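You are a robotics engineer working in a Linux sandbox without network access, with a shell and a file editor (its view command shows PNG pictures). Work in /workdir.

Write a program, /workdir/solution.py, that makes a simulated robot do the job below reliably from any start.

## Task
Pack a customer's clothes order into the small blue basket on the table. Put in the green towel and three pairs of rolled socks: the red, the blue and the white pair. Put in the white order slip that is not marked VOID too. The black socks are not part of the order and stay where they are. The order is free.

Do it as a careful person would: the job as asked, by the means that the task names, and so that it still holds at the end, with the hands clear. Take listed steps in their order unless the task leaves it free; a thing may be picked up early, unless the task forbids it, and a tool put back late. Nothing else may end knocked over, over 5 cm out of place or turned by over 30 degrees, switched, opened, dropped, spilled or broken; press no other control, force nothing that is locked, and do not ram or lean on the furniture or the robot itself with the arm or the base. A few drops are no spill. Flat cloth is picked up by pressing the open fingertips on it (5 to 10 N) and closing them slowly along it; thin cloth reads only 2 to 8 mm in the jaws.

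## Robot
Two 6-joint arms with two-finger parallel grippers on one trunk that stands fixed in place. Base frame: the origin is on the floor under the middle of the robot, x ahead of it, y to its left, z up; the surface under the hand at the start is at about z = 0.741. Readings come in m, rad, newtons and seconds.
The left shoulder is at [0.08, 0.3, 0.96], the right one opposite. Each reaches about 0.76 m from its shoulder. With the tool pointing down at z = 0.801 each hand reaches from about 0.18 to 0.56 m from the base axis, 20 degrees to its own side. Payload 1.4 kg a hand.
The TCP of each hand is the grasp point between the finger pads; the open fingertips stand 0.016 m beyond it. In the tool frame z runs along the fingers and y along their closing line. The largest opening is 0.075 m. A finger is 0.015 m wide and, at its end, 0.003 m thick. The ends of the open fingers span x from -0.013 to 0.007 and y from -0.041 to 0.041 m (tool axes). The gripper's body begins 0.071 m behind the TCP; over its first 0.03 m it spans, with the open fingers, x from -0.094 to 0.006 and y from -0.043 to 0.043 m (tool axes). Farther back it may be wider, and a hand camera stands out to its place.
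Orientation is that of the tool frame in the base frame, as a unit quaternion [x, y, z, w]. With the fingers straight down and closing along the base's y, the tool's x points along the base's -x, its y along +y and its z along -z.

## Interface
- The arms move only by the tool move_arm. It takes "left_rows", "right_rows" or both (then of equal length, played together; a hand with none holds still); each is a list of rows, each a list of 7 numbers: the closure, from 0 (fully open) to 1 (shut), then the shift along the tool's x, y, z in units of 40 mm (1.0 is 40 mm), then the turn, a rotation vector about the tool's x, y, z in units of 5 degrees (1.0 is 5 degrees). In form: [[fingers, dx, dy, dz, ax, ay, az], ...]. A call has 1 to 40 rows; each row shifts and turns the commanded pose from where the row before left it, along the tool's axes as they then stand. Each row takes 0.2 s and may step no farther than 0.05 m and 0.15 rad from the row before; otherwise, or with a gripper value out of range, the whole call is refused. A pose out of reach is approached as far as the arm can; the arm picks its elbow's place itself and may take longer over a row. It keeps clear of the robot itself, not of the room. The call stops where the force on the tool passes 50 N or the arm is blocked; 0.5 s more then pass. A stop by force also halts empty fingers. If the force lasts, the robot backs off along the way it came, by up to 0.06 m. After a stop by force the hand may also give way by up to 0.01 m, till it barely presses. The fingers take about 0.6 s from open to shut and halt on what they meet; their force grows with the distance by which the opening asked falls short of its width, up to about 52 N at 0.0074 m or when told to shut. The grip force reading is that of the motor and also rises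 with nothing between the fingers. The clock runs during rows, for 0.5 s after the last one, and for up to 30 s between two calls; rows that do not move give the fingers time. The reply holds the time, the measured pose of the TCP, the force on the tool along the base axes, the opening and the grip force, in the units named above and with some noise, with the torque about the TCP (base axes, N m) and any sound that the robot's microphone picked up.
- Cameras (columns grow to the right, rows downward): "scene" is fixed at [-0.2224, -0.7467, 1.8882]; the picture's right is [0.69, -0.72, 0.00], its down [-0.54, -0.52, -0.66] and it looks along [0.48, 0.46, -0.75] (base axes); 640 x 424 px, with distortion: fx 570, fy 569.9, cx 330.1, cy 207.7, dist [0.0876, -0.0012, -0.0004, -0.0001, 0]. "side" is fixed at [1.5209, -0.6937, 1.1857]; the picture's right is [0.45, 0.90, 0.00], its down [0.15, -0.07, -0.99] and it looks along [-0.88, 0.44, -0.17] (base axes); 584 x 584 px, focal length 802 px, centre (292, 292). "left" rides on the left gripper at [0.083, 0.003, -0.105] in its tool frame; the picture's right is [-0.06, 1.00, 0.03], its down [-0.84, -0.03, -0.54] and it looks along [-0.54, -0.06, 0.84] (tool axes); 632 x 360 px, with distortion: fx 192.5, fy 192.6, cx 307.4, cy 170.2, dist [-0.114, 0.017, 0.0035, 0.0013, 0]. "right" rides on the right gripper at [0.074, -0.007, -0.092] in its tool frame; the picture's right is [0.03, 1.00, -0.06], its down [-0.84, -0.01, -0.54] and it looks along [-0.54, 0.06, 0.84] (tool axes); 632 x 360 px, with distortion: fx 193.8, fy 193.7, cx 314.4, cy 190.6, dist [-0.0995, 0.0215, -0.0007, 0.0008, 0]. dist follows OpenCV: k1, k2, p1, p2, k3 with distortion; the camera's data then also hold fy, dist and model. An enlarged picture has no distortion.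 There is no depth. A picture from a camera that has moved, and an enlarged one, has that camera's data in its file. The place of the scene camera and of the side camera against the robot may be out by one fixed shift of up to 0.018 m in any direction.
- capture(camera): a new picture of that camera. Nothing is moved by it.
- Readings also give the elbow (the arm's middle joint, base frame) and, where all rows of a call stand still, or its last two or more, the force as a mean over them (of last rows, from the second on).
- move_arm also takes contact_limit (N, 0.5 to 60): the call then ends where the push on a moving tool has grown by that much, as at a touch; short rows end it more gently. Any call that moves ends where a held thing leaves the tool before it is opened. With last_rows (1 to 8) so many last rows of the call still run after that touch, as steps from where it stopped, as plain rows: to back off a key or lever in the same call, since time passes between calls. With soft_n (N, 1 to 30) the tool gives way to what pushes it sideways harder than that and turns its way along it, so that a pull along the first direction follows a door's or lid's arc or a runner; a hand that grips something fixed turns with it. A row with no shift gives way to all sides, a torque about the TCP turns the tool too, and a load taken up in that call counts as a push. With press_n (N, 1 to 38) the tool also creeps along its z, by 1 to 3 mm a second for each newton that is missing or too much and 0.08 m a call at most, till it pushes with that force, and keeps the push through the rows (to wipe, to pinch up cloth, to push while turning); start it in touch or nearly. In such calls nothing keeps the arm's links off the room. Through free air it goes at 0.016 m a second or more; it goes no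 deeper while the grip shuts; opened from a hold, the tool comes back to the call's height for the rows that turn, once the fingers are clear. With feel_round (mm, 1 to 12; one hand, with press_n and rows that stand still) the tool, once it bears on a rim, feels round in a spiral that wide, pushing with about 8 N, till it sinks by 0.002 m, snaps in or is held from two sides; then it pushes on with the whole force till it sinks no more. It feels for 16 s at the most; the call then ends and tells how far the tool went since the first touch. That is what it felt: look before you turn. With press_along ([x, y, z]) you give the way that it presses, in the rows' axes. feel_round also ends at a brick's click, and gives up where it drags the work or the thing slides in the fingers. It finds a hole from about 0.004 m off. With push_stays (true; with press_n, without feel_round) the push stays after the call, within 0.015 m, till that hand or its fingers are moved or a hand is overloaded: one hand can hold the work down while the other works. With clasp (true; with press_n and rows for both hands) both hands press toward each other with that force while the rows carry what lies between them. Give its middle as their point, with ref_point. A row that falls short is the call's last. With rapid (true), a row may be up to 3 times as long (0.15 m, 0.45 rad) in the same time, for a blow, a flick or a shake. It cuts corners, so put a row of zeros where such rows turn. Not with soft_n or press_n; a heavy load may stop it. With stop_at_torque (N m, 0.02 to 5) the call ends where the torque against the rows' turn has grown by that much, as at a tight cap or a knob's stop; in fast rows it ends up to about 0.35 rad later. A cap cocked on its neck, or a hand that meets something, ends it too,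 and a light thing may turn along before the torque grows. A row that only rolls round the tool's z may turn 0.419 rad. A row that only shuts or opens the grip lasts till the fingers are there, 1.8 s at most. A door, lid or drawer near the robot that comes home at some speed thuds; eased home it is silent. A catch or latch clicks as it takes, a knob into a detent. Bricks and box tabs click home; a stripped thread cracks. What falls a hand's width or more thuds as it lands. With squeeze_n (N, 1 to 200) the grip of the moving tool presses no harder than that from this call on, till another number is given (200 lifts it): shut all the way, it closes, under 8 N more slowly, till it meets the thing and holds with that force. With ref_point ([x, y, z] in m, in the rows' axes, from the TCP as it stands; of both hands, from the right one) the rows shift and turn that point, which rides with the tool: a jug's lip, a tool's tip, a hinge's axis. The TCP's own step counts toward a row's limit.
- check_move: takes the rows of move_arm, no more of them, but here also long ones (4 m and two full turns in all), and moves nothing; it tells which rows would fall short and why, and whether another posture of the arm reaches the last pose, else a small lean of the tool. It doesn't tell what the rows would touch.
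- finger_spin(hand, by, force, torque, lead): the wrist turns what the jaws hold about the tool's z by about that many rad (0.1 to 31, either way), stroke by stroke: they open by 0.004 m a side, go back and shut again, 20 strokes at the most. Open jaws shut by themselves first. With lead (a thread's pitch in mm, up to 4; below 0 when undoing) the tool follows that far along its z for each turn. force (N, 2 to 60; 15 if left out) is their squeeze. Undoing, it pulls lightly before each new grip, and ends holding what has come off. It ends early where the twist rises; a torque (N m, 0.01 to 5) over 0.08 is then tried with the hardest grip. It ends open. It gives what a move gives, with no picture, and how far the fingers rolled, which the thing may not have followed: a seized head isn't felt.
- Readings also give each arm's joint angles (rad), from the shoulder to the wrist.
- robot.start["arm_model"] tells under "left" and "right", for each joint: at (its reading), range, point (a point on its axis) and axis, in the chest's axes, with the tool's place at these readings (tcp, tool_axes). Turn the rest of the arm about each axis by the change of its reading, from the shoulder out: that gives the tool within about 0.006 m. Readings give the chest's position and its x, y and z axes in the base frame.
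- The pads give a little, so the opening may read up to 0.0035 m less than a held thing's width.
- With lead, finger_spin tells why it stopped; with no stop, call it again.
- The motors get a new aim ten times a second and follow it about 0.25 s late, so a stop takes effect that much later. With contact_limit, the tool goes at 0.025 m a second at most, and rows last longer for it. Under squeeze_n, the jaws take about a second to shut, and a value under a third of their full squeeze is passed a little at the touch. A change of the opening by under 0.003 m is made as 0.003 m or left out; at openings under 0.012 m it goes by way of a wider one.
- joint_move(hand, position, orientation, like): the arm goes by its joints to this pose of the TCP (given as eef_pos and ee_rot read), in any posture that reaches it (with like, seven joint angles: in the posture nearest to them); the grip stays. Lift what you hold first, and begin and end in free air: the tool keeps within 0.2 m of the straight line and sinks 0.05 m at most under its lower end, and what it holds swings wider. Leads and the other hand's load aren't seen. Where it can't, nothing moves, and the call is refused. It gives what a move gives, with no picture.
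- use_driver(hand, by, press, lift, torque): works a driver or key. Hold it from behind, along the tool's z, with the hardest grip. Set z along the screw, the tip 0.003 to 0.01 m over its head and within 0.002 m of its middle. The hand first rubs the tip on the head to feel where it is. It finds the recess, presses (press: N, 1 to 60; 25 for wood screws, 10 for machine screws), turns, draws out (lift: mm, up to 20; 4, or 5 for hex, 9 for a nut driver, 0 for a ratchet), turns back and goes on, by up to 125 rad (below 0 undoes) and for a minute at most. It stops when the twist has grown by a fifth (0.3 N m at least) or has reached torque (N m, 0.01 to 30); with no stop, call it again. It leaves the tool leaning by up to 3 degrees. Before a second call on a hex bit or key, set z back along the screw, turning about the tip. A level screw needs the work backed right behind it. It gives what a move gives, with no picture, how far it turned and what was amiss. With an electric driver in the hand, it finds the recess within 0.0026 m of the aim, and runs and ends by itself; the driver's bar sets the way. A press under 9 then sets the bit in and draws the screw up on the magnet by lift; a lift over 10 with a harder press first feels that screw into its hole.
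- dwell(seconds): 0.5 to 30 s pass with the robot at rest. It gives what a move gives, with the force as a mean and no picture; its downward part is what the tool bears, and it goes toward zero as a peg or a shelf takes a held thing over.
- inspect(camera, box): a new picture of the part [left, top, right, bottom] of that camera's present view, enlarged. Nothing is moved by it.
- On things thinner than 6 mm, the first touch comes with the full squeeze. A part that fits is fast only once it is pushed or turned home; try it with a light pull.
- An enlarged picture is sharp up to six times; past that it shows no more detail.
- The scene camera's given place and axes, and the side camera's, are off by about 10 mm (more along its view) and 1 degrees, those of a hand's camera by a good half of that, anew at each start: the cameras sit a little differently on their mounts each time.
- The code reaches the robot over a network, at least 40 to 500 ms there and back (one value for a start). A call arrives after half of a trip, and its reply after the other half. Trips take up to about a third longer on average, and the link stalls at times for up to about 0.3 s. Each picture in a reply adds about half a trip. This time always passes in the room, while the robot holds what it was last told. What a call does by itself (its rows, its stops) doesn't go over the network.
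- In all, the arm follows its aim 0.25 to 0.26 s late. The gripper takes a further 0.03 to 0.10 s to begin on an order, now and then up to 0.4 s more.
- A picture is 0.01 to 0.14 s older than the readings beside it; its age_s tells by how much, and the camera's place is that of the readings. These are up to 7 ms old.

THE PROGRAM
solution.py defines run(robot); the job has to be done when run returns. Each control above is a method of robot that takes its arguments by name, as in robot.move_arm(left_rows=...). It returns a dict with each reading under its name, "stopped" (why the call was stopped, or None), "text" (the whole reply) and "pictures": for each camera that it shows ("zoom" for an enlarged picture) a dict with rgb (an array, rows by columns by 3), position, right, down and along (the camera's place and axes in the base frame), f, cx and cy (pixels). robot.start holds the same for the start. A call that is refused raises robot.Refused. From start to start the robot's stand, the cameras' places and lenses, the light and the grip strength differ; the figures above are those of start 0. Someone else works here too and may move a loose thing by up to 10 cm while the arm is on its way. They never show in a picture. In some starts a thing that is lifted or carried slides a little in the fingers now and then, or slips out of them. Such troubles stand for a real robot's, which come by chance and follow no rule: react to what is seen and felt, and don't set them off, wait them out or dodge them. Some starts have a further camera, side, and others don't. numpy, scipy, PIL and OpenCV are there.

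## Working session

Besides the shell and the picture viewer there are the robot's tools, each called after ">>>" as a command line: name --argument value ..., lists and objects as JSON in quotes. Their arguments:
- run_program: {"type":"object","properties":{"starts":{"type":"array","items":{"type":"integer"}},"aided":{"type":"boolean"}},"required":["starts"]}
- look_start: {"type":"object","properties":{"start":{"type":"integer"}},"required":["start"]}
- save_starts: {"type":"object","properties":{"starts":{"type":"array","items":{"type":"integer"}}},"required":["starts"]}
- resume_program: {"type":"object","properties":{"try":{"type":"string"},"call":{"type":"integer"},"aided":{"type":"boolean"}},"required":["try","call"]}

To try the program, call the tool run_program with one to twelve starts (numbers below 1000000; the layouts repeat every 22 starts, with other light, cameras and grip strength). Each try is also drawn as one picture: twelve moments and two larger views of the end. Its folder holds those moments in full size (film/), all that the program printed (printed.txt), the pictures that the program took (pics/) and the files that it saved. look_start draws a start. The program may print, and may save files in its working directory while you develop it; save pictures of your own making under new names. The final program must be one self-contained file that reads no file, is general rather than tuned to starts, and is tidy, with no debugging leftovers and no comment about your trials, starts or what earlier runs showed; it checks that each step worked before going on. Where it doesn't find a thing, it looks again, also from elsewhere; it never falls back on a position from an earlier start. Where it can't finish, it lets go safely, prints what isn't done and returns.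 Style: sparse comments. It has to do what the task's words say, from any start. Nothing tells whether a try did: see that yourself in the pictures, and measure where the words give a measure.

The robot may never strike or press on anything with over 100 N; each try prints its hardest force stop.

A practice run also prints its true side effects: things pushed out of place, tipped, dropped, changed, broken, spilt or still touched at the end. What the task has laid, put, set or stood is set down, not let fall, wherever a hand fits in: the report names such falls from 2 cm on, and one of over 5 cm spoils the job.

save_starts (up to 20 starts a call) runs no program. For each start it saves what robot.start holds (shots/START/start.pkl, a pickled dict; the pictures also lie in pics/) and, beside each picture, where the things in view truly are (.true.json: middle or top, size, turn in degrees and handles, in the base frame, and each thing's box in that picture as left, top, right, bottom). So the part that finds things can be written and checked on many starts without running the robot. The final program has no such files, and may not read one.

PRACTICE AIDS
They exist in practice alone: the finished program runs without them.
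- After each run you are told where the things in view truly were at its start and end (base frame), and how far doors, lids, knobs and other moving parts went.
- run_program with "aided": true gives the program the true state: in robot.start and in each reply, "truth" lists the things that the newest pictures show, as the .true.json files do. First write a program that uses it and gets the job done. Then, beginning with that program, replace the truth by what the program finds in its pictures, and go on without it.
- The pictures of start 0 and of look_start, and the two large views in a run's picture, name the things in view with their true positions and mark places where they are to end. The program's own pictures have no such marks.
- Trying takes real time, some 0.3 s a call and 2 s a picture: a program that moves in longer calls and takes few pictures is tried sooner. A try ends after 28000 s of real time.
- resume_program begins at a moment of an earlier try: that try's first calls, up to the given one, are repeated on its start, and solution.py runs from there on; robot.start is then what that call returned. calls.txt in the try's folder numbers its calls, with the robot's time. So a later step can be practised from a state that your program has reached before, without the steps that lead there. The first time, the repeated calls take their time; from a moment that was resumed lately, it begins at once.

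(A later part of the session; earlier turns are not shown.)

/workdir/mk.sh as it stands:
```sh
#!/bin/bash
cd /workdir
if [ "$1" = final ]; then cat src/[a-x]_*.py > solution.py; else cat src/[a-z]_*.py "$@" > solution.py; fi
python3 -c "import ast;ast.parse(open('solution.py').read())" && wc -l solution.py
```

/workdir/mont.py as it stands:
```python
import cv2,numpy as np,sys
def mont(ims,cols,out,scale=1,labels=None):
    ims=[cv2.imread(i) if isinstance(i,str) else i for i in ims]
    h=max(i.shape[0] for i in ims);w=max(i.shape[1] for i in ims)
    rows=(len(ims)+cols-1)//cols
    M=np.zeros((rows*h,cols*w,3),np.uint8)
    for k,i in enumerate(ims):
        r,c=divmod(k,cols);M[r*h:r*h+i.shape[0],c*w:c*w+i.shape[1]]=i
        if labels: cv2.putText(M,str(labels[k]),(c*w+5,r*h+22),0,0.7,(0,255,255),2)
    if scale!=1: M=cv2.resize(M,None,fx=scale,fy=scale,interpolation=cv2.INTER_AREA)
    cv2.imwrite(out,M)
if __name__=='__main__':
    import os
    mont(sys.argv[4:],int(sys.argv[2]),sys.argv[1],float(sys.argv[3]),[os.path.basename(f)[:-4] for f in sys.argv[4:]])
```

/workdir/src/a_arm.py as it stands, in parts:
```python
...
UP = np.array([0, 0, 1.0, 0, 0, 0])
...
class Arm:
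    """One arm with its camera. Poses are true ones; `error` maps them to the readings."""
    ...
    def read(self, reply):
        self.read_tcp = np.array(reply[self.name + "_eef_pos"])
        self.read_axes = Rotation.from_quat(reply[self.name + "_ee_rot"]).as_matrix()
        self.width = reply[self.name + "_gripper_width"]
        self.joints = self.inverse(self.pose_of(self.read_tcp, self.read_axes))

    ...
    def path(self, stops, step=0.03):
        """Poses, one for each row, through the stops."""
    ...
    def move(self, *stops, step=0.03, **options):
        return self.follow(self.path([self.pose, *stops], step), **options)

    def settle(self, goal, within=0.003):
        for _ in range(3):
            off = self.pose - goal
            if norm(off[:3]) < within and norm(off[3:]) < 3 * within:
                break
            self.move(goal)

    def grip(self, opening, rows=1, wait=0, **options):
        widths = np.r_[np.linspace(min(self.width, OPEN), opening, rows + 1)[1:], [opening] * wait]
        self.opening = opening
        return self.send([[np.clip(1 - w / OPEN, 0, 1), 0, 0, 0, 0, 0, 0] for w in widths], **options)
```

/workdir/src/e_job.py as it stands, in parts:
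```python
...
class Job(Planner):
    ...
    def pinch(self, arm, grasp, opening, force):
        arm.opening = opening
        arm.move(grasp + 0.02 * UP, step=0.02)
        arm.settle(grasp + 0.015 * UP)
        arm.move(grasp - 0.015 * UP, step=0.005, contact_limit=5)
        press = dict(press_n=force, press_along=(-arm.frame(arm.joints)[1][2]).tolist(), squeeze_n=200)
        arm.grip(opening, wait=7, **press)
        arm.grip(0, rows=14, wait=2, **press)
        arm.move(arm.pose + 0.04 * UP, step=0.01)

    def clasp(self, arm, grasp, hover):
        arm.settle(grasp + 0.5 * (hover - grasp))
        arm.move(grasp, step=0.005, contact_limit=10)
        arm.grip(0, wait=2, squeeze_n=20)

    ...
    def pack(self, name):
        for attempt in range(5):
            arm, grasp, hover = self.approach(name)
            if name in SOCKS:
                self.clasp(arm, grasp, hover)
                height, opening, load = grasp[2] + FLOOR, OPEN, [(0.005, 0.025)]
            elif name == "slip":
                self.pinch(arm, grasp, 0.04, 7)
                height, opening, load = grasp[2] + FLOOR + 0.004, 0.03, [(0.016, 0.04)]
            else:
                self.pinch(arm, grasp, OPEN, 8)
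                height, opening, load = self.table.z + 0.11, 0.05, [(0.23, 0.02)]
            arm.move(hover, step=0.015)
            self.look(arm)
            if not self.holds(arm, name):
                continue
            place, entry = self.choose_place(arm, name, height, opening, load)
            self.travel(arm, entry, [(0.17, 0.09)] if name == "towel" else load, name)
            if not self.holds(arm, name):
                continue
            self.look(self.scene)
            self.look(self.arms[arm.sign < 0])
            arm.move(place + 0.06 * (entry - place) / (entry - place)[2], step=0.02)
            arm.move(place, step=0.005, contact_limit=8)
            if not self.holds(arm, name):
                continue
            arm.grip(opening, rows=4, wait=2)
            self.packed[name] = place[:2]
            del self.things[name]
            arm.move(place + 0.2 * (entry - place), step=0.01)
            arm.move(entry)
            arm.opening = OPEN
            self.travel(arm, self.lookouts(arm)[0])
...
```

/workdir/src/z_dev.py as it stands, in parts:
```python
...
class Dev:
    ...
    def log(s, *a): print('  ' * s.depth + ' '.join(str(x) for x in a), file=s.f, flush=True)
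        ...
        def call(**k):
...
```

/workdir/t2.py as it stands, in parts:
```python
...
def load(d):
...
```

```bash
cd /workdir && P=runs/008_start0/pics; ls $P/*.png | tail -12 | xargs -n1 basename | tr '\n' ' '; python3 mont.py v/a.png 3 0.9 $P/020_right.png $P/030_right.png $P/040_right.png $P/059_right.png $P/061_right.png $P/078_right.png $P/087_right.png $P/097_right.png $P/110_left.png $P/112_scene.png $P/113_right.png $P/12?_left.png
```

```text
100_right.png 103_right.png 111_right.png 113_scene.png 114_left.png 122_right.png 126_left.png 137_left.png 139_scene.png 140_right.png 148_left.png 151_scene.png [ WARN:0@0.014] global loadsave.cpp:275 findDecoder imread_('runs/008_start0/pics/030_right.png'): can't open/read file: check file path/integrity
[ WARN:0@0.021] global loadsave.cpp:275 findDecoder imread_('runs/008_start0/pics/059_right.png'): can't open/read file: check file path/integrity
[ WARN:0@0.021] global loadsave.cpp:275 findDecoder imread_('runs/008_start0/pics/061_right.png'): can't open/read file: check file path/integrity
[ WARN:0@0.021] global loadsave.cpp:275 findDecoder imread_('runs/008_start0/pics/078_right.png'): can't open/read file: check file path/integrity
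[ WARN:0@0.021] global loadsave.cpp:275 findDecoder imread_('runs/008_start0/pics/087_right.png'): can't open/read file: check file path/integrity
[ WARN:0@0.021] global loadsave.cpp:275 findDecoder imread_('runs/008_start0/pics/097_right.png'): can't open/read file: check file path/integrity
[ WARN:0@0.021] global loadsave.cpp:275 findDecoder imread_('runs/008_start0/pics/110_left.png'): can't open/read file: check file path/integrity
[ WARN:0@0.021] global loadsave.cpp:275 findDecoder imread_('runs/008_start0/pics/112_scene.png'): can't open/read file: check file path/integrity
[ WARN:0@0.021] global loadsave.cpp:275 findDecoder imread_('runs/008_start0/pics/113_right.png'): can't open/read file: check file path/integrity
Traceback (most recent call last):
  File "/workdir/mont.py", line 14, in <module>
    mont(sys.argv[4:],int(sys.argv[2]),sys.argv[1],float(sys.argv[3]),[os.path.basename(f)[:-4] for f in sys.argv[4:]])
    ~~~~^^^^^^^^^^^^^^^^^^^^^^^^^^^^^^^^^^^^^^^^^^^^^^^^^^^^^^^^^^^^^^^^^^^^^^^^^^^^^^^^^^^^^^^^^^^^^^^^^^^^^^^^^^^^^^^
  File "/workdir/mont.py", line 4, in mont
    h=max(i.shape[0] for i in ims);w=max(i.shape[1] for i in ims)
  File "/workdir/mont.py", line 4, in <genexpr>
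    h=max(i.shape[0] for i in ims);w=max(i.shape[1] for i in ims)
          ^^^^^^^
AttributeError: 'NoneType' object has no attribute 'shape'
```

View /workdir/v/a.png

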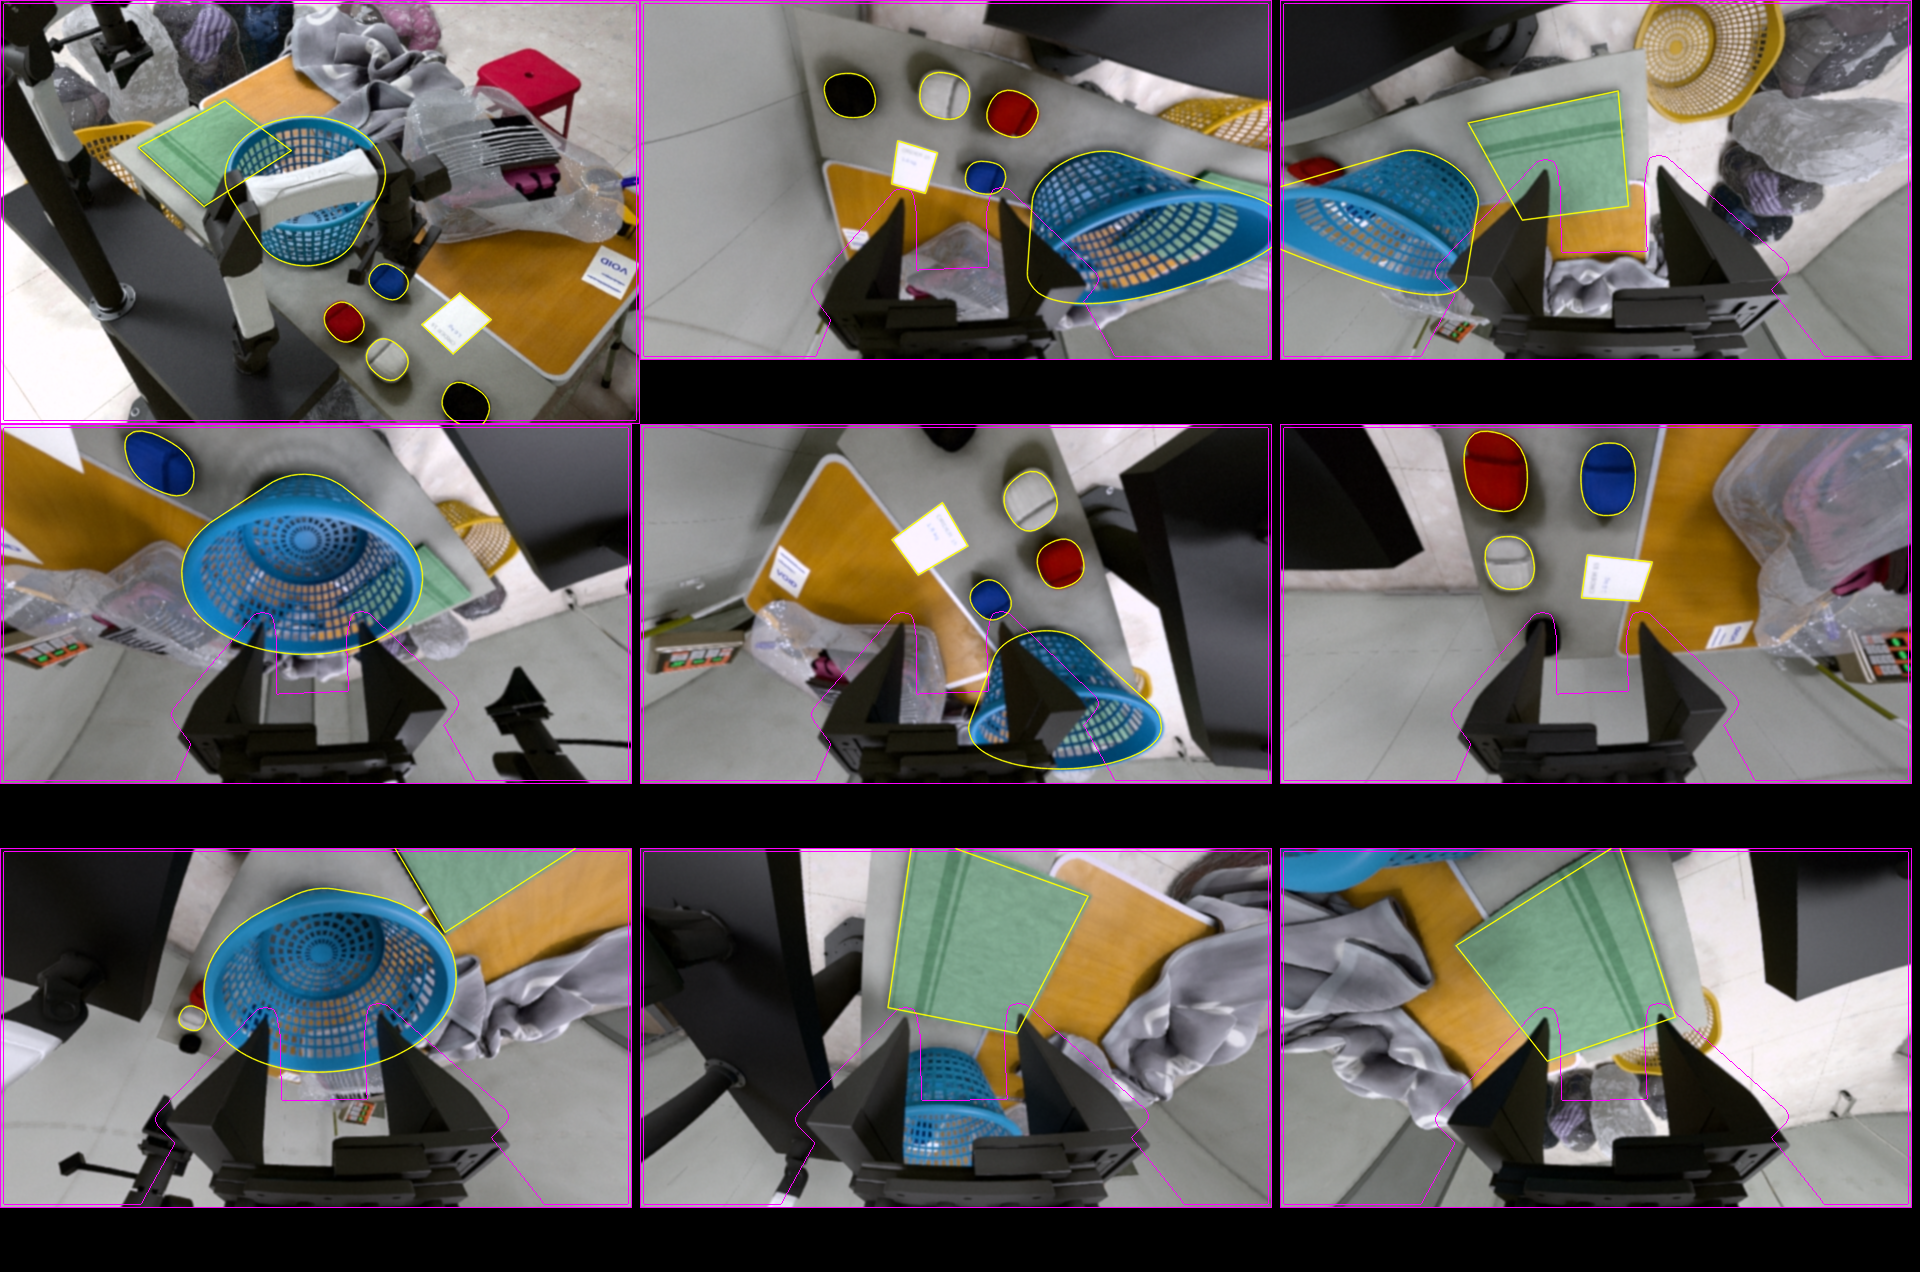

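```bash
cd /workdir && cat > pv.py <<'EOF'
"""pv.py cols scale run:call[,call...] ...  -> v/a.png  (run like 008_start0)"""
import sys,glob,pickle,cv2,os
from mont import mont
def pics(d):
    d=d if d.startswith('runs/') else 'runs/'+d
    rec=pickle.load(open(d+'/rec.pkl','rb'))[0]
    F=[f for f in sorted(glob.glob(d+'/pics/*.png')) if not os.path.basename(f).startswith('000')]
    return dict(zip([i for i,r in enumerate(rec) if r[0] in('capture','inspect')],F))
if __name__=='__main__':
    ims=[];L=[]
    if os.path.exists('v/a.png'): os.remove('v/a.png')
    for a in sys.argv[3:]:
        d,c=a.split(':');P=pics(d)
        for i in c.split(','): ims.append(P[int(i)] if int(i)>0 else list(P.values())[int(i)]);L.append(d[9:]+':'+i)
    mont(ims,int(sys.argv[1]),'v/a.png',float(sys.argv[2]),L)
EOF
python3 pv.py 3 0.8 008_start0:20,30,40,59,61,78,87,97,110,112,113,-2; tail -22 runs/008_start0/log.txt | cut -c1-200 | sed 's/  */ /g'
```

```text
 > holds left towel
 < holds True 0.0s
 #112 capture {'camera': 'scene'}
 #113 capture {'camera': 'right'}
 #114 t261 l n17 [ 0.449 -0.07 0.18 0.37 0.037 -0.613] w 0.0084 g 50.4 F [1.5, -2.1, 1.7] 
 TRUE towel [ 0.453 -0.081 0.836] {'lies_open': 0.14, 'top_z': 0.938}
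 #115 t262 l n15 {'contact_limit': 8} [ 0.451 -0.072 0.176 0.379 0.047 -0.609] w 0.0084 g 50.8 F [0.6, 0.0, -0.1] STOP stopped in row 2 (left hand): the force on the tool changed by as much as was
 TRUE towel [ 0.454 -0.082 0.833] {'lies_open': 0.14, 'top_z': 0.933}
 > holds left towel
 < holds True 0.0s
 #116 t264 l n6 [ 0.448 -0.071 0.175 0.37 0.04 -0.611] w 0.0505 g 0.0 F [3.4, -3.3, 0.2] 
 TRUE towel [ 0.46 -0.094 0.806] {'lies_open': 0.16, 'top_z': 0.87}
 #117 t266 l n2 [ 0.435 -0.067 0.184 0.351 0.009 -0.59 ] w 0.0505 g 0.1 F [9.8, -9.8, 2.6] 
 #118 t269 l n11 [ 0.422 -0.057 0.493 1.133 0.015 -0.58 ] w 0.0505 g 0.0 F [5.6, -5.6, 7.5] 
 > travel left [0.336 0.027 1.045 0.3 0. 0. ]
 #119 t272 l n11 [0.338 0.023 0.314 0.338 0.013 0.013] w 0.075 g 0.1 F [-3.2, 4.2, -3.4] 
 #120 capture {'camera': 'left'}
> travel right [ 0.29 -0.42 1.03 0. 0. 0.55]
 #121 t274 r n1 [ 0.289 -0.42 0.289 0.185 -0.004 0.571] w 0.075 g 0.2 F [-2.9, 2.6, -3.3] 
> travel left [ 0.29 0.42 1.03 0. 0. -0.55]
 #122 t277 l n14 [ 0.287 0.422 0.287 0.067 0.019 -0.546] w 0.075 g 0.1 F [-5.3, -2.4, -3.9] 
#123 capture {'camera': 'scene'}
```

View /workdir/v/a.png

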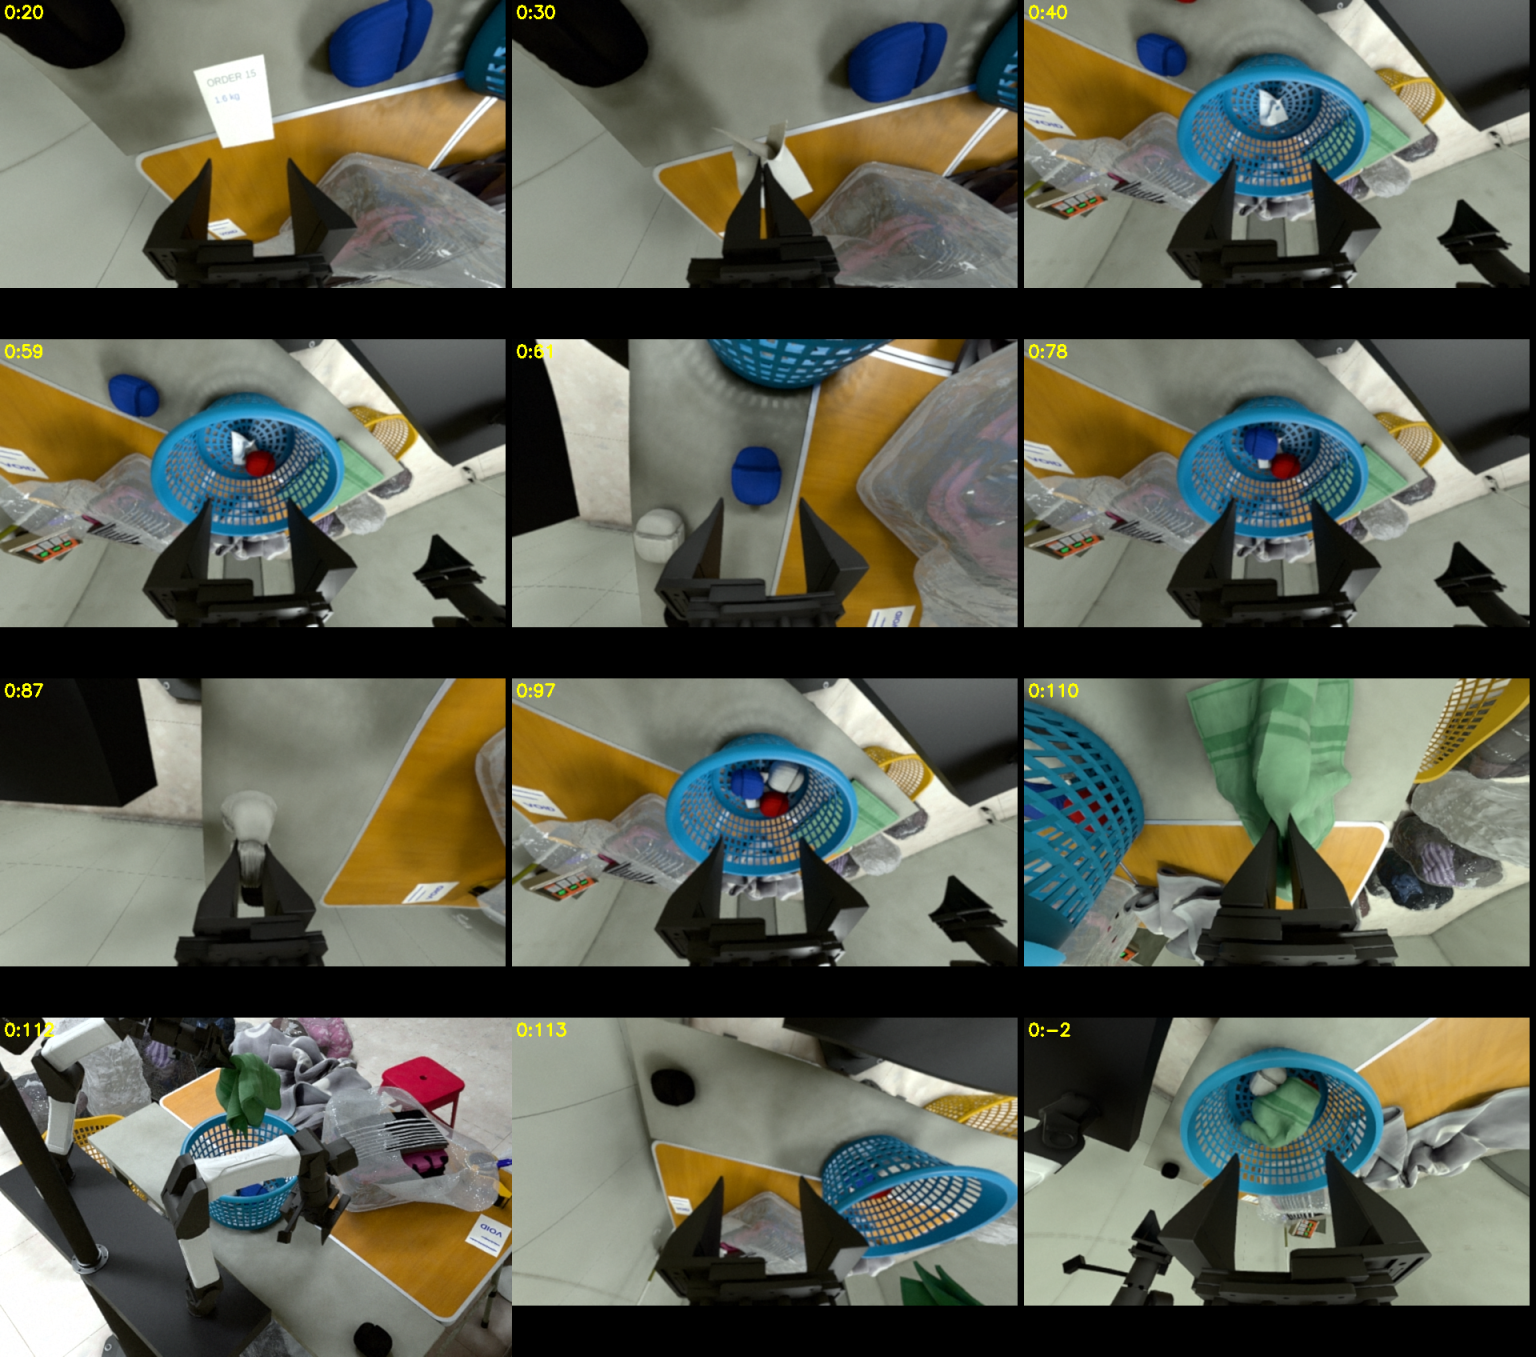

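```bash
cd /workdir && python3 - <<'EOF'
s=open('src/a_arm.py').read()
if 'def lower' not in s:
    s=s.replace('''    def grip(self, opening''','''    def lower(self, goal):
        """A guarded move. Joint friction can pass for a touch, so a stop is tried again with a higher limit."""
        return any(self.move(goal, step=0.01, contact_limit=limit) for limit in (14, 18, 22))

    def grip(self, opening''')
open('src/a_arm.py','w').write(s)
s=open('src/e_job.py').read()
s=s.replace("arm.move(grasp - 0.015 * UP, step=0.005, contact_limit=5)","arm.move(grasp - 0.005 * UP, step=0.005)")
s=s.replace("arm.move(grasp, step=0.005, contact_limit=10)","arm.lower(grasp)")
s=s.replace("""            arm.move(place + 0.06 * (entry - place) / (entry - place)[2], step=0.02)
            arm.move(place, step=0.005, contact_limit=8)
""","""            arm.lower(place)
            arm.settle(place, 0.006)
""")
s=s.replace("self.pinch(arm, grasp, 0.04, 7)","self.pinch(arm, grasp, 0.026 + 0.007 * attempt, 7)")
open('src/e_job.py','w').write(s)
EOF
./mk.sh
```

```text
961 solution.py
```

>>> run_program --starts '[1,2,3,5,7,10]' --aided true

```text
start 1: the program ran to its end; ended at 312 s after 120 calls; force stops 0; side effects: none; picture: runs/009_start1/film.png
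truly, at the start (base frame, m): order slip middle [0.43, -0.493, 0.657], its own corners [[0.48, -0.542, 0.656], [0.493, -0.462, 0.656], [0.381, -0.443, 0.656], [0.367, -0.523, 0.656]], 100% lying open; small basket middle [0.432, -0.092, 0.75], turned 84.0 degrees; green towel middle [0.462, 0.249, 0.661], its own corners [[0.31, 0.121, 0.659], [0.338, 0.404, 0.659], [0.339, 0.404, 0.664], [0.31, 0.121, 0.665]], 53% lying open; rolled socks middle [0.275, -0.325, 0.68]; rolled socks middle [0.408, -0.339, 0.68]; rolled socks middle [0.264, -0.439, 0.68]
truly, at the end (base frame, m): order slip middle [0.384, -0.097, 0.666], its own corners [[0.37, -0.03, 0.67], [0.321, -0.087, 0.662], [0.393, -0.16, 0.677], [0.446, -0.114, 0.661]], 84% lying open; small basket middle [0.432, -0.092, 0.75], turned 84.0 degrees; green towel middle [0.445, -0.081, 0.708], its own corners [[0.474, -0.054, 0.663], [0.484, -0.066, 0.704], [0.502, -0.063, 0.664], [0.438, -0.061, 0.664]], 14% lying open; rolled socks middle [0.496, -0.097, 0.684]; rolled socks middle [0.406, -0.056, 0.684]; rolled socks middle [0.264, -0.439, 0.68]; rolled socks middle [0.287, -0.594, 0.68]
white no hand can get at it

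start 2: the program ran to its end; ended at 315 s after 124 calls; force stops 0; side effects: none; picture: runs/009_start2/film.png
truly, at the start (base frame, m): order slip middle [0.506, -0.317, 0.662], its own corners [[0.561, -0.362, 0.662], [0.566, -0.281, 0.662], [0.452, -0.272, 0.662], [0.446, -0.354, 0.662]], 100% lying open; small basket middle [0.468, 0.085, 0.758], turned 90.0 degrees; green towel middle [0.464, 0.43, 0.667], its own corners [[0.324, 0.286, 0.665], [0.325, 0.574, 0.665], [0.325, 0.574, 0.67], [0.325, 0.286, 0.67]], 53% lying open; rolled socks middle [0.334, -0.165, 0.686]; rolled socks middle [0.468, -0.165, 0.686]; rolled socks middle [0.334, -0.28, 0.686]; rolled socks middle [0.372, -0.433, 0.686]
truly, at the end (base frame, m): order slip middle [0.414, 0.053, 0.674], its own corners [[0.39, -0.006, 0.692], [0.459, 0.003, 0.674], [0.441, 0.116, 0.67], [0.362, 0.095, 0.667]], 88% lying open; small basket middle [0.448, 0.074, 0.758], turned 92.0 degrees; green towel middle [0.475, 0.082, 0.723], its own corners [[0.381, 0.099, 0.671], [0.428, 0.074, 0.673], [0.433, 0.102, 0.713], [0.347, 0.069, 0.669]], 14% lying open; rolled socks middle [0.492, 0.144, 0.69]; rolled socks middle [0.495, 0.048, 0.69]; rolled socks middle [0.408, 0.126, 0.69]; rolled socks middle [0.372, -0.433, 0.686]

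start 3: the program ran to its end; ended at 305 s after 123 calls; force stops 0; side effects: none; picture: runs/009_start3/film.png
truly, at the start (base frame, m): order slip middle [0.511, -0.444, 0.663], its own corners [[0.567, -0.485, 0.662], [0.568, -0.405, 0.662], [0.454, -0.404, 0.662], [0.453, -0.484, 0.662]], 100% lying open; small basket middle [0.45, -0.05, 0.762], turned 93.0 degrees; green towel middle [0.426, 0.29, 0.667], its own corners [[0.297, 0.141, 0.665], [0.281, 0.424, 0.665], [0.281, 0.424, 0.67], [0.297, 0.141, 0.67]], 53% lying open; rolled socks middle [0.332, -0.304, 0.685]; rolled socks middle [0.464, -0.296, 0.685]; rolled socks middle [0.338, -0.417, 0.685]; rolled socks middle [0.385, -0.567, 0.685]; folded pyjama trousers middle [0.812, -0.248, 0.76]; striped scarf middle [0.827, -0.229, 0.798], its own corners [[0.676, -0.242, 0.774], [0.744, -0.103, 0.764], [0.743, -0.101, 0.779], [0.672, -0.242, 0.794]], 26% lying open; clear plastic bag middle [0.837, -0.252, 0.749]
truly, at the end (base frame, m): order slip middle [0.41, -0.072, 0.676], its own corners [[0.467, -0.039, 0.669], [0.392, -0.014, 0.667], [0.357, -0.087, 0.704], [0.413, -0.134, 0.684]], 78% lying open; small basket middle [0.443, -0.057, 0.762], turned 92.0 degrees; green towel middle [0.458, -0.061, 0.722], its own corners [[0.405, -0.078, 0.71], [0.413, -0.084, 0.704], [0.407, -0.049, 0.721], [0.414, -0.101, 0.701]], 18% lying open; rolled socks middle [0.527, -0.066, 0.69]; rolled socks middle [0.406, -0.034, 0.691]; rolled socks middle [0.453, -0.125, 0.69]; rolled socks middle [0.385, -0.567, 0.685]
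truly, parts that move: tape holder's roller turns from -3600 (shut) to 3600 (open) degrees: -3600 at the start, -3600 to -3600 on the way, -3600 at the end

start 5: the program ran to its end; ended at 326 s after 128 calls; force stops 0; side effects: none; picture: runs/009_start5/film.png
truly, at the start (base frame, m): order slip middle [0.525, -0.441, 0.654], its own corners [[0.574, -0.488, 0.653], [0.586, -0.411, 0.653], [0.476, -0.394, 0.653], [0.464, -0.471, 0.653]], 100% lying open; small basket middle [0.521, -0.051, 0.746], turned 85.0 degrees; green towel middle [0.545, 0.281, 0.658], its own corners [[0.399, 0.154, 0.656], [0.423, 0.431, 0.656], [0.423, 0.431, 0.661], [0.399, 0.154, 0.661]], 53% lying open; rolled socks middle [0.372, -0.281, 0.676]; rolled socks middle [0.501, -0.292, 0.676]; rolled socks middle [0.362, -0.391, 0.676]
truly, at the end (base frame, m): order slip middle [0.457, -0.074, 0.665], its own corners [[0.419, -0.025, 0.668], [0.396, -0.075, 0.67], [0.491, -0.129, 0.659], [0.516, -0.06, 0.658]], 79% lying open; small basket middle [0.502, -0.065, 0.746], turned 84.0 degrees; green towel middle [0.528, -0.045, 0.705], its own corners [[0.565, -0.033, 0.661], [0.566, -0.033, 0.695], [0.608, -0.05, 0.716], [0.548, -0.014, 0.66]], 13% lying open; rolled socks middle [0.582, -0.065, 0.68]; rolled socks middle [0.503, 0.011, 0.68]; rolled socks middle [0.536, -0.131, 0.681]; rolled socks middle [0.387, -0.542, 0.676]
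truly, parts that move: tape holder's roller turns from -3600 (shut) to 3600 (open) degrees: -3600 at the start, -3600 to -3600 on the way, -3600 at the end

start 7: the program ran to its end; ended at 340 s after 134 calls; force stops 0; side effects: none; picture: runs/009_start7/film.png
truly, at the start (base frame, m): order slip middle [0.545, -0.506, 0.725], its own corners [[0.604, -0.554, 0.725], [0.61, -0.467, 0.725], [0.486, -0.458, 0.725], [0.48, -0.545, 0.725]], 100% lying open; small basket middle [0.504, -0.073, 0.831], turned 90.0 degrees; green towel middle [0.499, 0.299, 0.73], its own corners [[0.349, 0.144, 0.728], [0.349, 0.453, 0.728], [0.349, 0.453, 0.734], [0.349, 0.144, 0.734]], 53% lying open; rolled socks middle [0.359, -0.342, 0.75]; rolled socks middle [0.504, -0.342, 0.75]; rolled socks middle [0.359, -0.466, 0.75]; rolled socks middle [0.401, -0.631, 0.75]
truly, at the end (base frame, m): order slip middle [0.446, -0.071, 0.738], its own corners [[0.518, -0.071, 0.745], [0.466, -0.002, 0.73], [0.373, -0.078, 0.747], [0.431, -0.139, 0.746]], 90% lying open; small basket middle [0.504, -0.073, 0.831], turned 90.0 degrees; green towel middle [0.507, -0.07, 0.792], its own corners [[0.535, -0.01, 0.785], [0.597, -0.059, 0.733], [0.59, -0.044, 0.739], [0.531, -0.018, 0.787]], 14% lying open; rolled socks middle [0.532, 0.001, 0.755]; rolled socks middle [0.507, -0.123, 0.755]; rolled socks middle [0.437, -0.038, 0.756]; rolled socks middle [0.401, -0.631, 0.75]

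start 10: the program ran to its end; ended at 348 s after 143 calls; force stops 0; side effects: none; picture: runs/009_start10/film.png
truly, at the start (base frame, m): order slip middle [0.513, -0.513, 0.642], its own corners [[0.561, -0.562, 0.642], [0.575, -0.484, 0.642], [0.465, -0.465, 0.642], [0.452, -0.543, 0.642]], 100% lying open; small basket middle [0.516, -0.123, 0.729], turned 84.0 degrees; green towel middle [0.546, 0.208, 0.646], its own corners [[0.398, 0.084, 0.644], [0.426, 0.36, 0.644], [0.426, 0.36, 0.65], [0.398, 0.084, 0.65]], 53% lying open; rolled socks middle [0.363, -0.35, 0.664]; rolled socks middle [0.492, -0.363, 0.664]; rolled socks middle [0.352, -0.461, 0.664]
truly, at the end (base frame, m): order slip middle [0.545, -0.169, 0.654], its own corners [[0.482, -0.155, 0.646], [0.526, -0.182, 0.662], [0.599, -0.199, 0.668], [0.582, -0.131, 0.646]], 59% lying open; small basket middle [0.516, -0.123, 0.729], turned 84.0 degrees; green towel middle [0.515, -0.136, 0.699], its own corners [[0.48, -0.142, 0.648], [0.5, -0.115, 0.648], [0.472, -0.104, 0.648], [0.47, -0.175, 0.691]], 17% lying open; rolled socks middle [0.581, -0.159, 0.669]; rolled socks middle [0.497, -0.085, 0.668]; rolled socks middle [0.491, -0.187, 0.668]; rolled socks middle [0.373, -0.612, 0.664]
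truly, parts that move: tape holder's roller turns from -3600 (shut) to 3600 (open) degrees: -3600 at the start, -3600 to -3600 on the way, -3600 at the end
```

```bash
cd /workdir; cat > ev.sh <<'EOF'
#!/bin/bash
# notable events of runs
for d in "$@"; do echo "== $d"; grep -E "STOP|REFUSED|Traceback|out of reach|> search|holds False|TRUE basket|> pinch|> pack|thud|travel False|sound" $d/log.txt | sed 's/  */ /g; s/the force on the tool changed.*/contact/; s/stopped in row/row/' | awk '/^ ?> pack/{printf "[%s] ",$3;next}/> pinch/{printf "(pinch) ";next}{print substr($0,1,260)}'; echo; done
EOF
chmod +x ev.sh; ./ev.sh runs/009_*; grep -E "locate|calibrate|plan_grasp" runs/009_start1/log.txt | sed 's/  */ /g' | grep -A1 -E "white|< calibrate" | cut -c1-200
```

```text
== runs/009_start1
 TRUE basket [ 0.432 -0.092 0.75 ] {'foot_top_z': [0.656, 0.843]}
[slip] (pinch) [red] [blue] [white] [towel] (pinch)  #110 t285 l n39 {'contact_limit': 14} [ 0.439 -0.096 0.189 0.291 0.005 -1.24 ] w 0.0071 g 40.0 F [0.2, -0.6, -1.6] STOP row 32 (left hand): contact

== runs/009_start10
 TRUE basket [ 0.516 -0.123 0.729] {'foot_top_z': [0.641, 0.816]}
[slip] (pinch) [red] [blue] [white]  #94 t248 r n22 {'contact_limit': 14} [ 0.482 -0.181 0.049 -0.147 -0.263 1.18 ] w 0.0152 g 16.2 F [2.4, 1.9, -0.6] STOP row 22 (right hand): contact
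[towel] (pinch)  #131 t312 l n36 {'contact_limit': 14} [ 0.485 -0.118 0.454 0.748 0.246 1.743] w 0.0077 g 38.8 F [-2.5, 2.6, -2.3] STOP row 1 (left hand): contact

== runs/009_start2
 TRUE basket [0.468 0.085 0.758] {'foot_top_z': [0.662, 0.854]}
[slip] (pinch)  #32 t86 r n28 {'contact_limit': 14} [ 0.461 0.082 0.08 0.149 -0.01 -1.792] w 0.0018 g 3.7 F [0.0, -0.4, -1.4] STOP row 24 (right hand): contact
[red]  TRUE basket [0.46 0.085 0.758] {'foot_top_z': [0.662, 0.854]}
 TRUE basket [0.448 0.074 0.758] {'foot_top_z': [0.662, 0.854]}
[blue]  #74 t194 r n24 {'contact_limit': 14} [ 0.487 0.043 0.045 0.127 -0.257 1.821] w 0.0182 g 16.1 F [1.0, 2.2, -0.8] STOP row 24 (right hand): contact
[white] [towel] (pinch)  #108 t274 l n16 {'press_n': 8, 'squeeze_n': 200} [ 0.462 0.433 0.029 -0.027 0. -0.059] w 0.032 g 0.1 F [-3.2, -1.8, 2.4] STOP row 8 (left hand): the held thing left the tool; the commanded pose is now the measured one stopped in row 8 (left hand): the held th
 #115 t299 l n38 {'contact_limit': 14} [0.474 0.081 0.161 0.114 0.009 0.036] w 0.0083 g 56.1 F [3.7, -2.0, -1.0] STOP row 34 (left hand): contact

== runs/009_start3
 TRUE basket [ 0.45 -0.05 0.762] {'foot_top_z': [0.662, 0.863]}
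[slip] (pinch) [red]  TRUE basket [ 0.448 -0.054 0.762] {'foot_top_z': [0.662, 0.863]}
 TRUE basket [ 0.443 -0.057 0.762] {'foot_top_z': [0.662, 0.863]}
[blue] [white] [towel] (pinch)  #114 t286 l n38 {'contact_limit': 14} [ 0.468 -0.084 0.176 0.326 -0.034 1.204] w 0.0086 g 59.6 F [2.3, -2.2, -0.3] STOP row 34 (left hand): contact

== runs/009_start5
 TRUE basket [ 0.521 -0.051 0.746] {'foot_top_z': [0.653, 0.838]}
[slip] (pinch)  #34 t94 r n26 {'contact_limit': 14} [ 0.518 -0.051 0.058 0.014 -0.008 1.789] w 0.0016 g 55.8 F [3.3, 2.1, -1.2] STOP row 24 (right hand): contact
[red]  TRUE basket [ 0.52 -0.056 0.746] {'foot_top_z': [0.653, 0.838]}
 TRUE basket [ 0.503 -0.065 0.746] {'foot_top_z': [0.653, 0.838]}
[blue] [white] [towel] (pinch)  #117 t291 l n37 {'contact_limit': 14} [ 0.509 -0.039 0.468 0.699 -0.013 -1.775] w 0.0068 g 46.8 F [4.4, -3.3, 3.6] STOP row 2 (left hand): contact

== runs/009_start7
 TRUE basket [ 0.504 -0.073 0.831] {'foot_top_z': [0.725, 0.937]}
[slip] (pinch)  #34 t92 r n29 {'contact_limit': 14} [ 0.495 -0.072 0.075 0.189 -0.005 -0.007] w 0.0018 g 3.7 F [0.6, -0.1, -1.0] STOP row 25 (right hand): contact
[red] [blue]  #76 t192 r n26 {'contact_limit': 14} [ 0.485 -0.082 0.279 0.349 -0.249 -0.001] w 0.0198 g 16.1 F [-7.2, -3.6, -4.4] STOP row 2 (right hand): contact
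[white]  #98 t246 r n26 {'contact_limit': 14} [ 0.487 -0.077 0.274 0.181 0.231 -1.195] w 0.0187 g 16.1 F [3.7, 0.3, 1.9] STOP row 2 (right hand): contact
[towel] (pinch)  #123 t305 l n40 {'contact_limit': 14} [ 0.486 -0.062 0.483 1.012 0.058 -1.72 ] w 0.0076 g 50.7 F [-1.8, 1.6, -3.2] STOP row 2 (left hand): contact

 > locate white [Vr Vl Vs]
 < locate (array([ 0.43 , -0.477]), '4.93', 'e3.4', 2) 0.5s
--
 < calibrate None ('0.650', array([ 0.431, -0.09 ]), array([0.17 , 0.169, 0.189]), [array([ 0.1, -0.1, -0.9, -2. , -0.7, -0.9]), array([-0.1, 0.2, 0.6, 1.3, 0.8, -1.1])]) 2.9s
 > calibrate [Vr Vl Vs Vl]
--
 > locate white [Vr Vl Vs Vl]
 < locate (array([ 0.259, -0.434]), '1.53', 'e1.2', 4) 1.2s
--
 < calibrate None ('0.656', array([ 0.431, -0.091]), array([0.17 , 0.169, 0.187]), [array([-0.1, 0. , -1.7, -2.5, -0.7, -0.6]), array([-0.1, 0.4, 1. , 1.7, 0.9, -1.1])]) 5.5s
 > plan_grasp slip [right left]
--
 > plan_grasp white [right left]
 < plan_grasp [right [ 0.263 -0.438 0.683 -0. 0. -0.893] [ 0.263 -0.438 0.783 -0. 0. -0.893]] 0.0 0.3s
 > locate white [Vr]
 < locate (array([ 0.688, -0.643]), '0.38', 'e2.6', 1) 0.2s
 > plan_grasp white [right left]
 > plan_grasp towel [right left]
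```

```bash
cd /workdir && cat > lg.sh <<'EOF'
#!/bin/bash
# lg.sh run from-regex to-regex
awk "/$2/{f=1} f{print} f&&/$3/&&!/$2/{exit}" runs/$1/log.txt | grep -vE "> (holds|plan_grasp|locate|choose)|< (holds True|approach)" | sed "s/  */ /g; s/the force on the tool changed.*/contact/; s/'//g; s/ 0\./ ./g; s/-0\./-./g; s/\[0\./[./g" | cut -c1-${4:-190}
EOF
chmod +x lg.sh; ./lg.sh 009_start2 "choose_place right red" "pack blue"; ./lg.sh 009_start5 "choose_place right red" "pack blue";  ./lg.sh 009_start3 "choose_place right red" "pack blue"; ./lg.sh 009_start2 "pinch left" "choose" 400; grep -A6 "pack white" runs/009_start1/log.txt | tail -1;  grep -A9 "pack white" runs/009_start1/log.txt | grep capture
```

```text
 < choose_place [[ .5 .144 .693 .56 . -1.8 ] [ .44 .084 .922 .56 . -1.8 ]] 1.9 .6s
 > travel right [ .44 .084 .922 .56 . -1.8 ] [[.005 .025]] red
 #50 t127 r n15 [ .441 .081 .271 .562 -.002 -1.795] w .0187 g 16.7 F [-5.8, -4.5, -.5] 
 TRUE sock [.44 .082 .927] {top_z: .953}
 #51 capture {camera: scene}
 #52 capture {camera: left}
 #53 t138 r n26 {contact_limit: 14} [ .506 .149 .042 .572 .009 -1.782] w .0187 g 16.5 F [-7.7, -5.8, 2.1] 
 TRUE sock [.507 .147 .697] {top_z: .723}
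 #54 t139 r n1 [ .502 .147 .035 .573 .011 -1.788] w .0185 g 16.7 F [.9, .8, -.1] 
 TRUE sock [.503 .146 .69 ] {top_z: .716}
 #55 t141 r n1 [ .501 .146 .034 .576 .004 -1.797] w .0185 g 16.4 F [3.9, 2.7, -1.7] 
 #56 t143 r n6 [ .509 .153 .049 .62 .003 -1.805] w .0744 g .1 F [1.9, .9, 1.7] 
 TRUE slip [.445 .074 .673] {lies_open: .89, top_z: .687}
 TRUE basket [.46 .085 .758] {foot_top_z: [.662, .854]}
 TRUE sock [.513 .153 .692] {top_z: .718}
 #57 t144 r n5 [ .476 .123 .059 .485 .008 -1.792] w .0746 g .0 F [6.2, 5.3, -4.5] 
 TRUE slip [.433 .064 .673] {lies_open: .88, top_z: .687}
 TRUE basket [.448 .074 .758] {foot_top_z: [.662, .854]}
 TRUE sock [.486 .136 .691] {top_z: .718}
 #58 t146 r n8 [ .436 .084 .261 .542 .006 -1.781] w .0746 g .0 F [4.2, 4.1, -2.0] 
 TRUE sock [.49 .138 .69 ] {top_z: .715}
 > travel right [ .366 -.009 .952 .3 . . ]
 #59 t151 r n18 [ .37 -.006 .298 .32 .005 .003] w .0746 g .1 F [1.5, 1.0, .5] 
 #60 capture {camera: right}
> pack blue
 < choose_place [[ .585 -.052 .687 .56 -.25 1.8 ] [ .497 -.065 .907 .56 -.25 1.8 ]] 2.2 .7s
 > travel right [ .497 -.065 .907 .56 -.25 1.8 ] [[.005 .025]] red
 #51 t134 r n17 [ .496 -.071 .256 .554 -.253 1.796] w .0176 g 15.8 F [-5.5, -5.0, -.1] 
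 TRUE sock [ .496 -.068 .902] {top_z: .939}
 #52 capture {camera: scene}
 #53 capture {camera: left}
 #54 t145 r n24 {contact_limit: 14} [ .592 -.047 .045 .576 -.265 1.798] w .0176 g 15.9 F [-2.6, -.5, 2.1] 
 TRUE sock [ .591 -.042 .69 ] {top_z: .727}
 #55 t146 r n1 [ .591 -.048 .042 .591 -.259 1.794] w .0176 g 16.7 F [-5.9, -3.4, 4.8] 
 #56 t147 r n1 [ .589 -.05 .039 .579 -.258 1.794] w .0176 g 16.1 F [-1.1, -.3, 2.6] 
 TRUE sock [ .589 -.045 .686] {top_z: .722}
 #57 t148 r n1 [ .587 -.051 .037 .568 -.256 1.787] w .0176 g 16.3 F [-.8, -.2, 1.8] 
 #58 t150 r n6 [ .591 -.049 .041 .584 -.266 1.795] w .0748 g .1 F [-.3, 1.5, 2.2] 
 TRUE slip [ .509 -.06 .666] {lies_open: .77, top_z: .687}
 TRUE basket [ .52 -.056 .746] {foot_top_z: [.653, .838]}
 TRUE sock [ .599 -.052 .681] {top_z: .705}
 #59 t152 r n5 [ .555 -.066 .05 .475 -.241 1.782] w .075 g .1 F [4.4, 1.7, -2.3] 
 TRUE slip [ .478 -.079 .667] {lies_open: .76, top_z: .685}
 TRUE basket [ .503 -.065 .746] {foot_top_z: [.653, .838]}
 TRUE sock [ .577 -.068 .681] {top_z: .705}
 #60 t154 r n8 [ .497 -.064 .255 .559 -.25 1.789] w .075 g .1 F [3.3, 1.7, -1.9] 
 > travel right [ .396 -.119 .937 .3 . . ]
 #61 t159 r n19 [ .397 -.119 .285 .302 -.014 -.006] w .075 g .0 F [4.4, 2.3, .0] 
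 #62 capture {camera: right}
> pack blue
 < choose_place [[ .514 -.05 .696 .28 -.25 1.8 ] [ .449 -.05 .933 .28 -.25 1.8 ]] .4 .8s
 > travel right [ .449 -.05 .933 .28 -.25 1.8 ] [[.005 .025]] red
 #47 t122 r n17 [ .446 -.054 .276 .281 -.244 1.796] w .0182 g 15.3 F [-5.9, -5.4, -1.3] 
 TRUE sock [ .446 -.052 .925] {top_z: .964}
 #48 capture {camera: scene}
 #49 capture {camera: left}
 #50 t133 r n25 {contact_limit: 14} [ .52 -.046 .047 .296 -.256 1.805] w .0182 g 16.0 F [-4.9, -2.8, 3.7] 
 TRUE sock [ .52 -.046 .698] {top_z: .736}
 #51 t134 r n1 [ .522 -.046 .043 .309 -.258 1.803] w .0182 g 16.2 F [-1.8, .0, 5.0] 
 TRUE sock [ .522 -.045 .696] {top_z: .733}
 #52 t135 r n1 [ .52 -.047 .041 .307 -.259 1.804] w .0182 g 16.4 F [-.3, .3, 4.8] 
 TRUE sock [ .52 -.047 .694] {top_z: .731}
 #53 t136 r n1 [ .518 -.049 .039 .3 -.259 1.795] w .0182 g 16.8 F [1.3, 1.3, 4.5] 
 #54 t138 r n6 [ .517 -.049 .034 .298 -.258 1.799] w .0749 g .1 F [-.6, -.1, 3.3] 
 TRUE slip [ .437 -.062 .681] {lies_open: .78, top_z: .709}
 TRUE basket [ .448 -.054 .762] {foot_top_z: [.662, .863]}
 TRUE sock [ .521 -.058 .69 ] {top_z: .715}
 #55 t139 r n6 [ .487 -.062 .059 .197 -.236 1.792] w .0749 g .1 F [4.6, 3.5, -2.2] 
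 TRUE slip [ .431 -.065 .681] {lies_open: .76, top_z: .709}
 TRUE basket [ .443 -.057 .762] {foot_top_z: [.662, .863]}
 TRUE sock [ .511 -.07 .69 ] {top_z: .715}
 #56 t142 r n8 [ .449 -.051 .27 .271 -.238 1.799] w .0749 g .1 F [4.3, 4.5, -.1] 
 > travel right [ .331 -.126 .963 .3 . . ]
 #57 t146 r n19 [ .332 -.125 .308 .315 -.008 .006] w .0749 g .0 F [3.1, 3.1, 1.1] 
 #58 capture {camera: right}
> pack blue
 > pinch left [ .463 .433 .683 -. . -.057] .075 8
 #104 t266 l n5 [ .467 .434 .049 .008 -. -.055] w .0749 g .0 F [-1.9, -1.2, 2.6] 
 #105 t266 l n1 [ .462 .433 .04 .002 .001 -.057] w .0749 g .1 F [-.7, -.7, 2.0] 
 #106 t268 l n4 [ .46 .432 .027 -.016 . -.057] w .0749 g .0 F [-6.3, -1.6, 4.4] 
 #107 t270 l n8 {press_n: 8, squeeze_n: 200} [ .46 .432 .025 -.022 .001 -.057] w .0749 g .1 F [-6.2, -2.1, 11.0] 
 #108 t274 l n16 {press_n: 8, squeeze_n: 200} [ .462 .433 .029 -.027 . -.059] w .032 g .1 F [-3.2, -1.8, 2.4] STOP stopped in row 8 (left hand): the held thing left the tool; the commanded pose is now the measured one stopped in row 8 (left hand): the held thing left the tool; the commanded pose is now the measured one
 #109 t276 l n5 [ .462 .433 .057 -.025 -. -.061] w .0086 g 56.5 F [5.7, 1.1, -2.7] 
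 TRUE towel [.466 .432 .676] {lies_open: .37, top_z: .727}
 #110 t277 l n5 [ .462 .433 .123 .002 -.001 -.062] w .0086 g 56.3 F [2.5, .4, -3.0] 
 TRUE towel [.467 .435 .709] {lies_open: .2, top_z: .792}
 #111 capture {camera: left}
    #86 capture {'camera': 'right'}
    #86 capture {'camera': 'right'}
```

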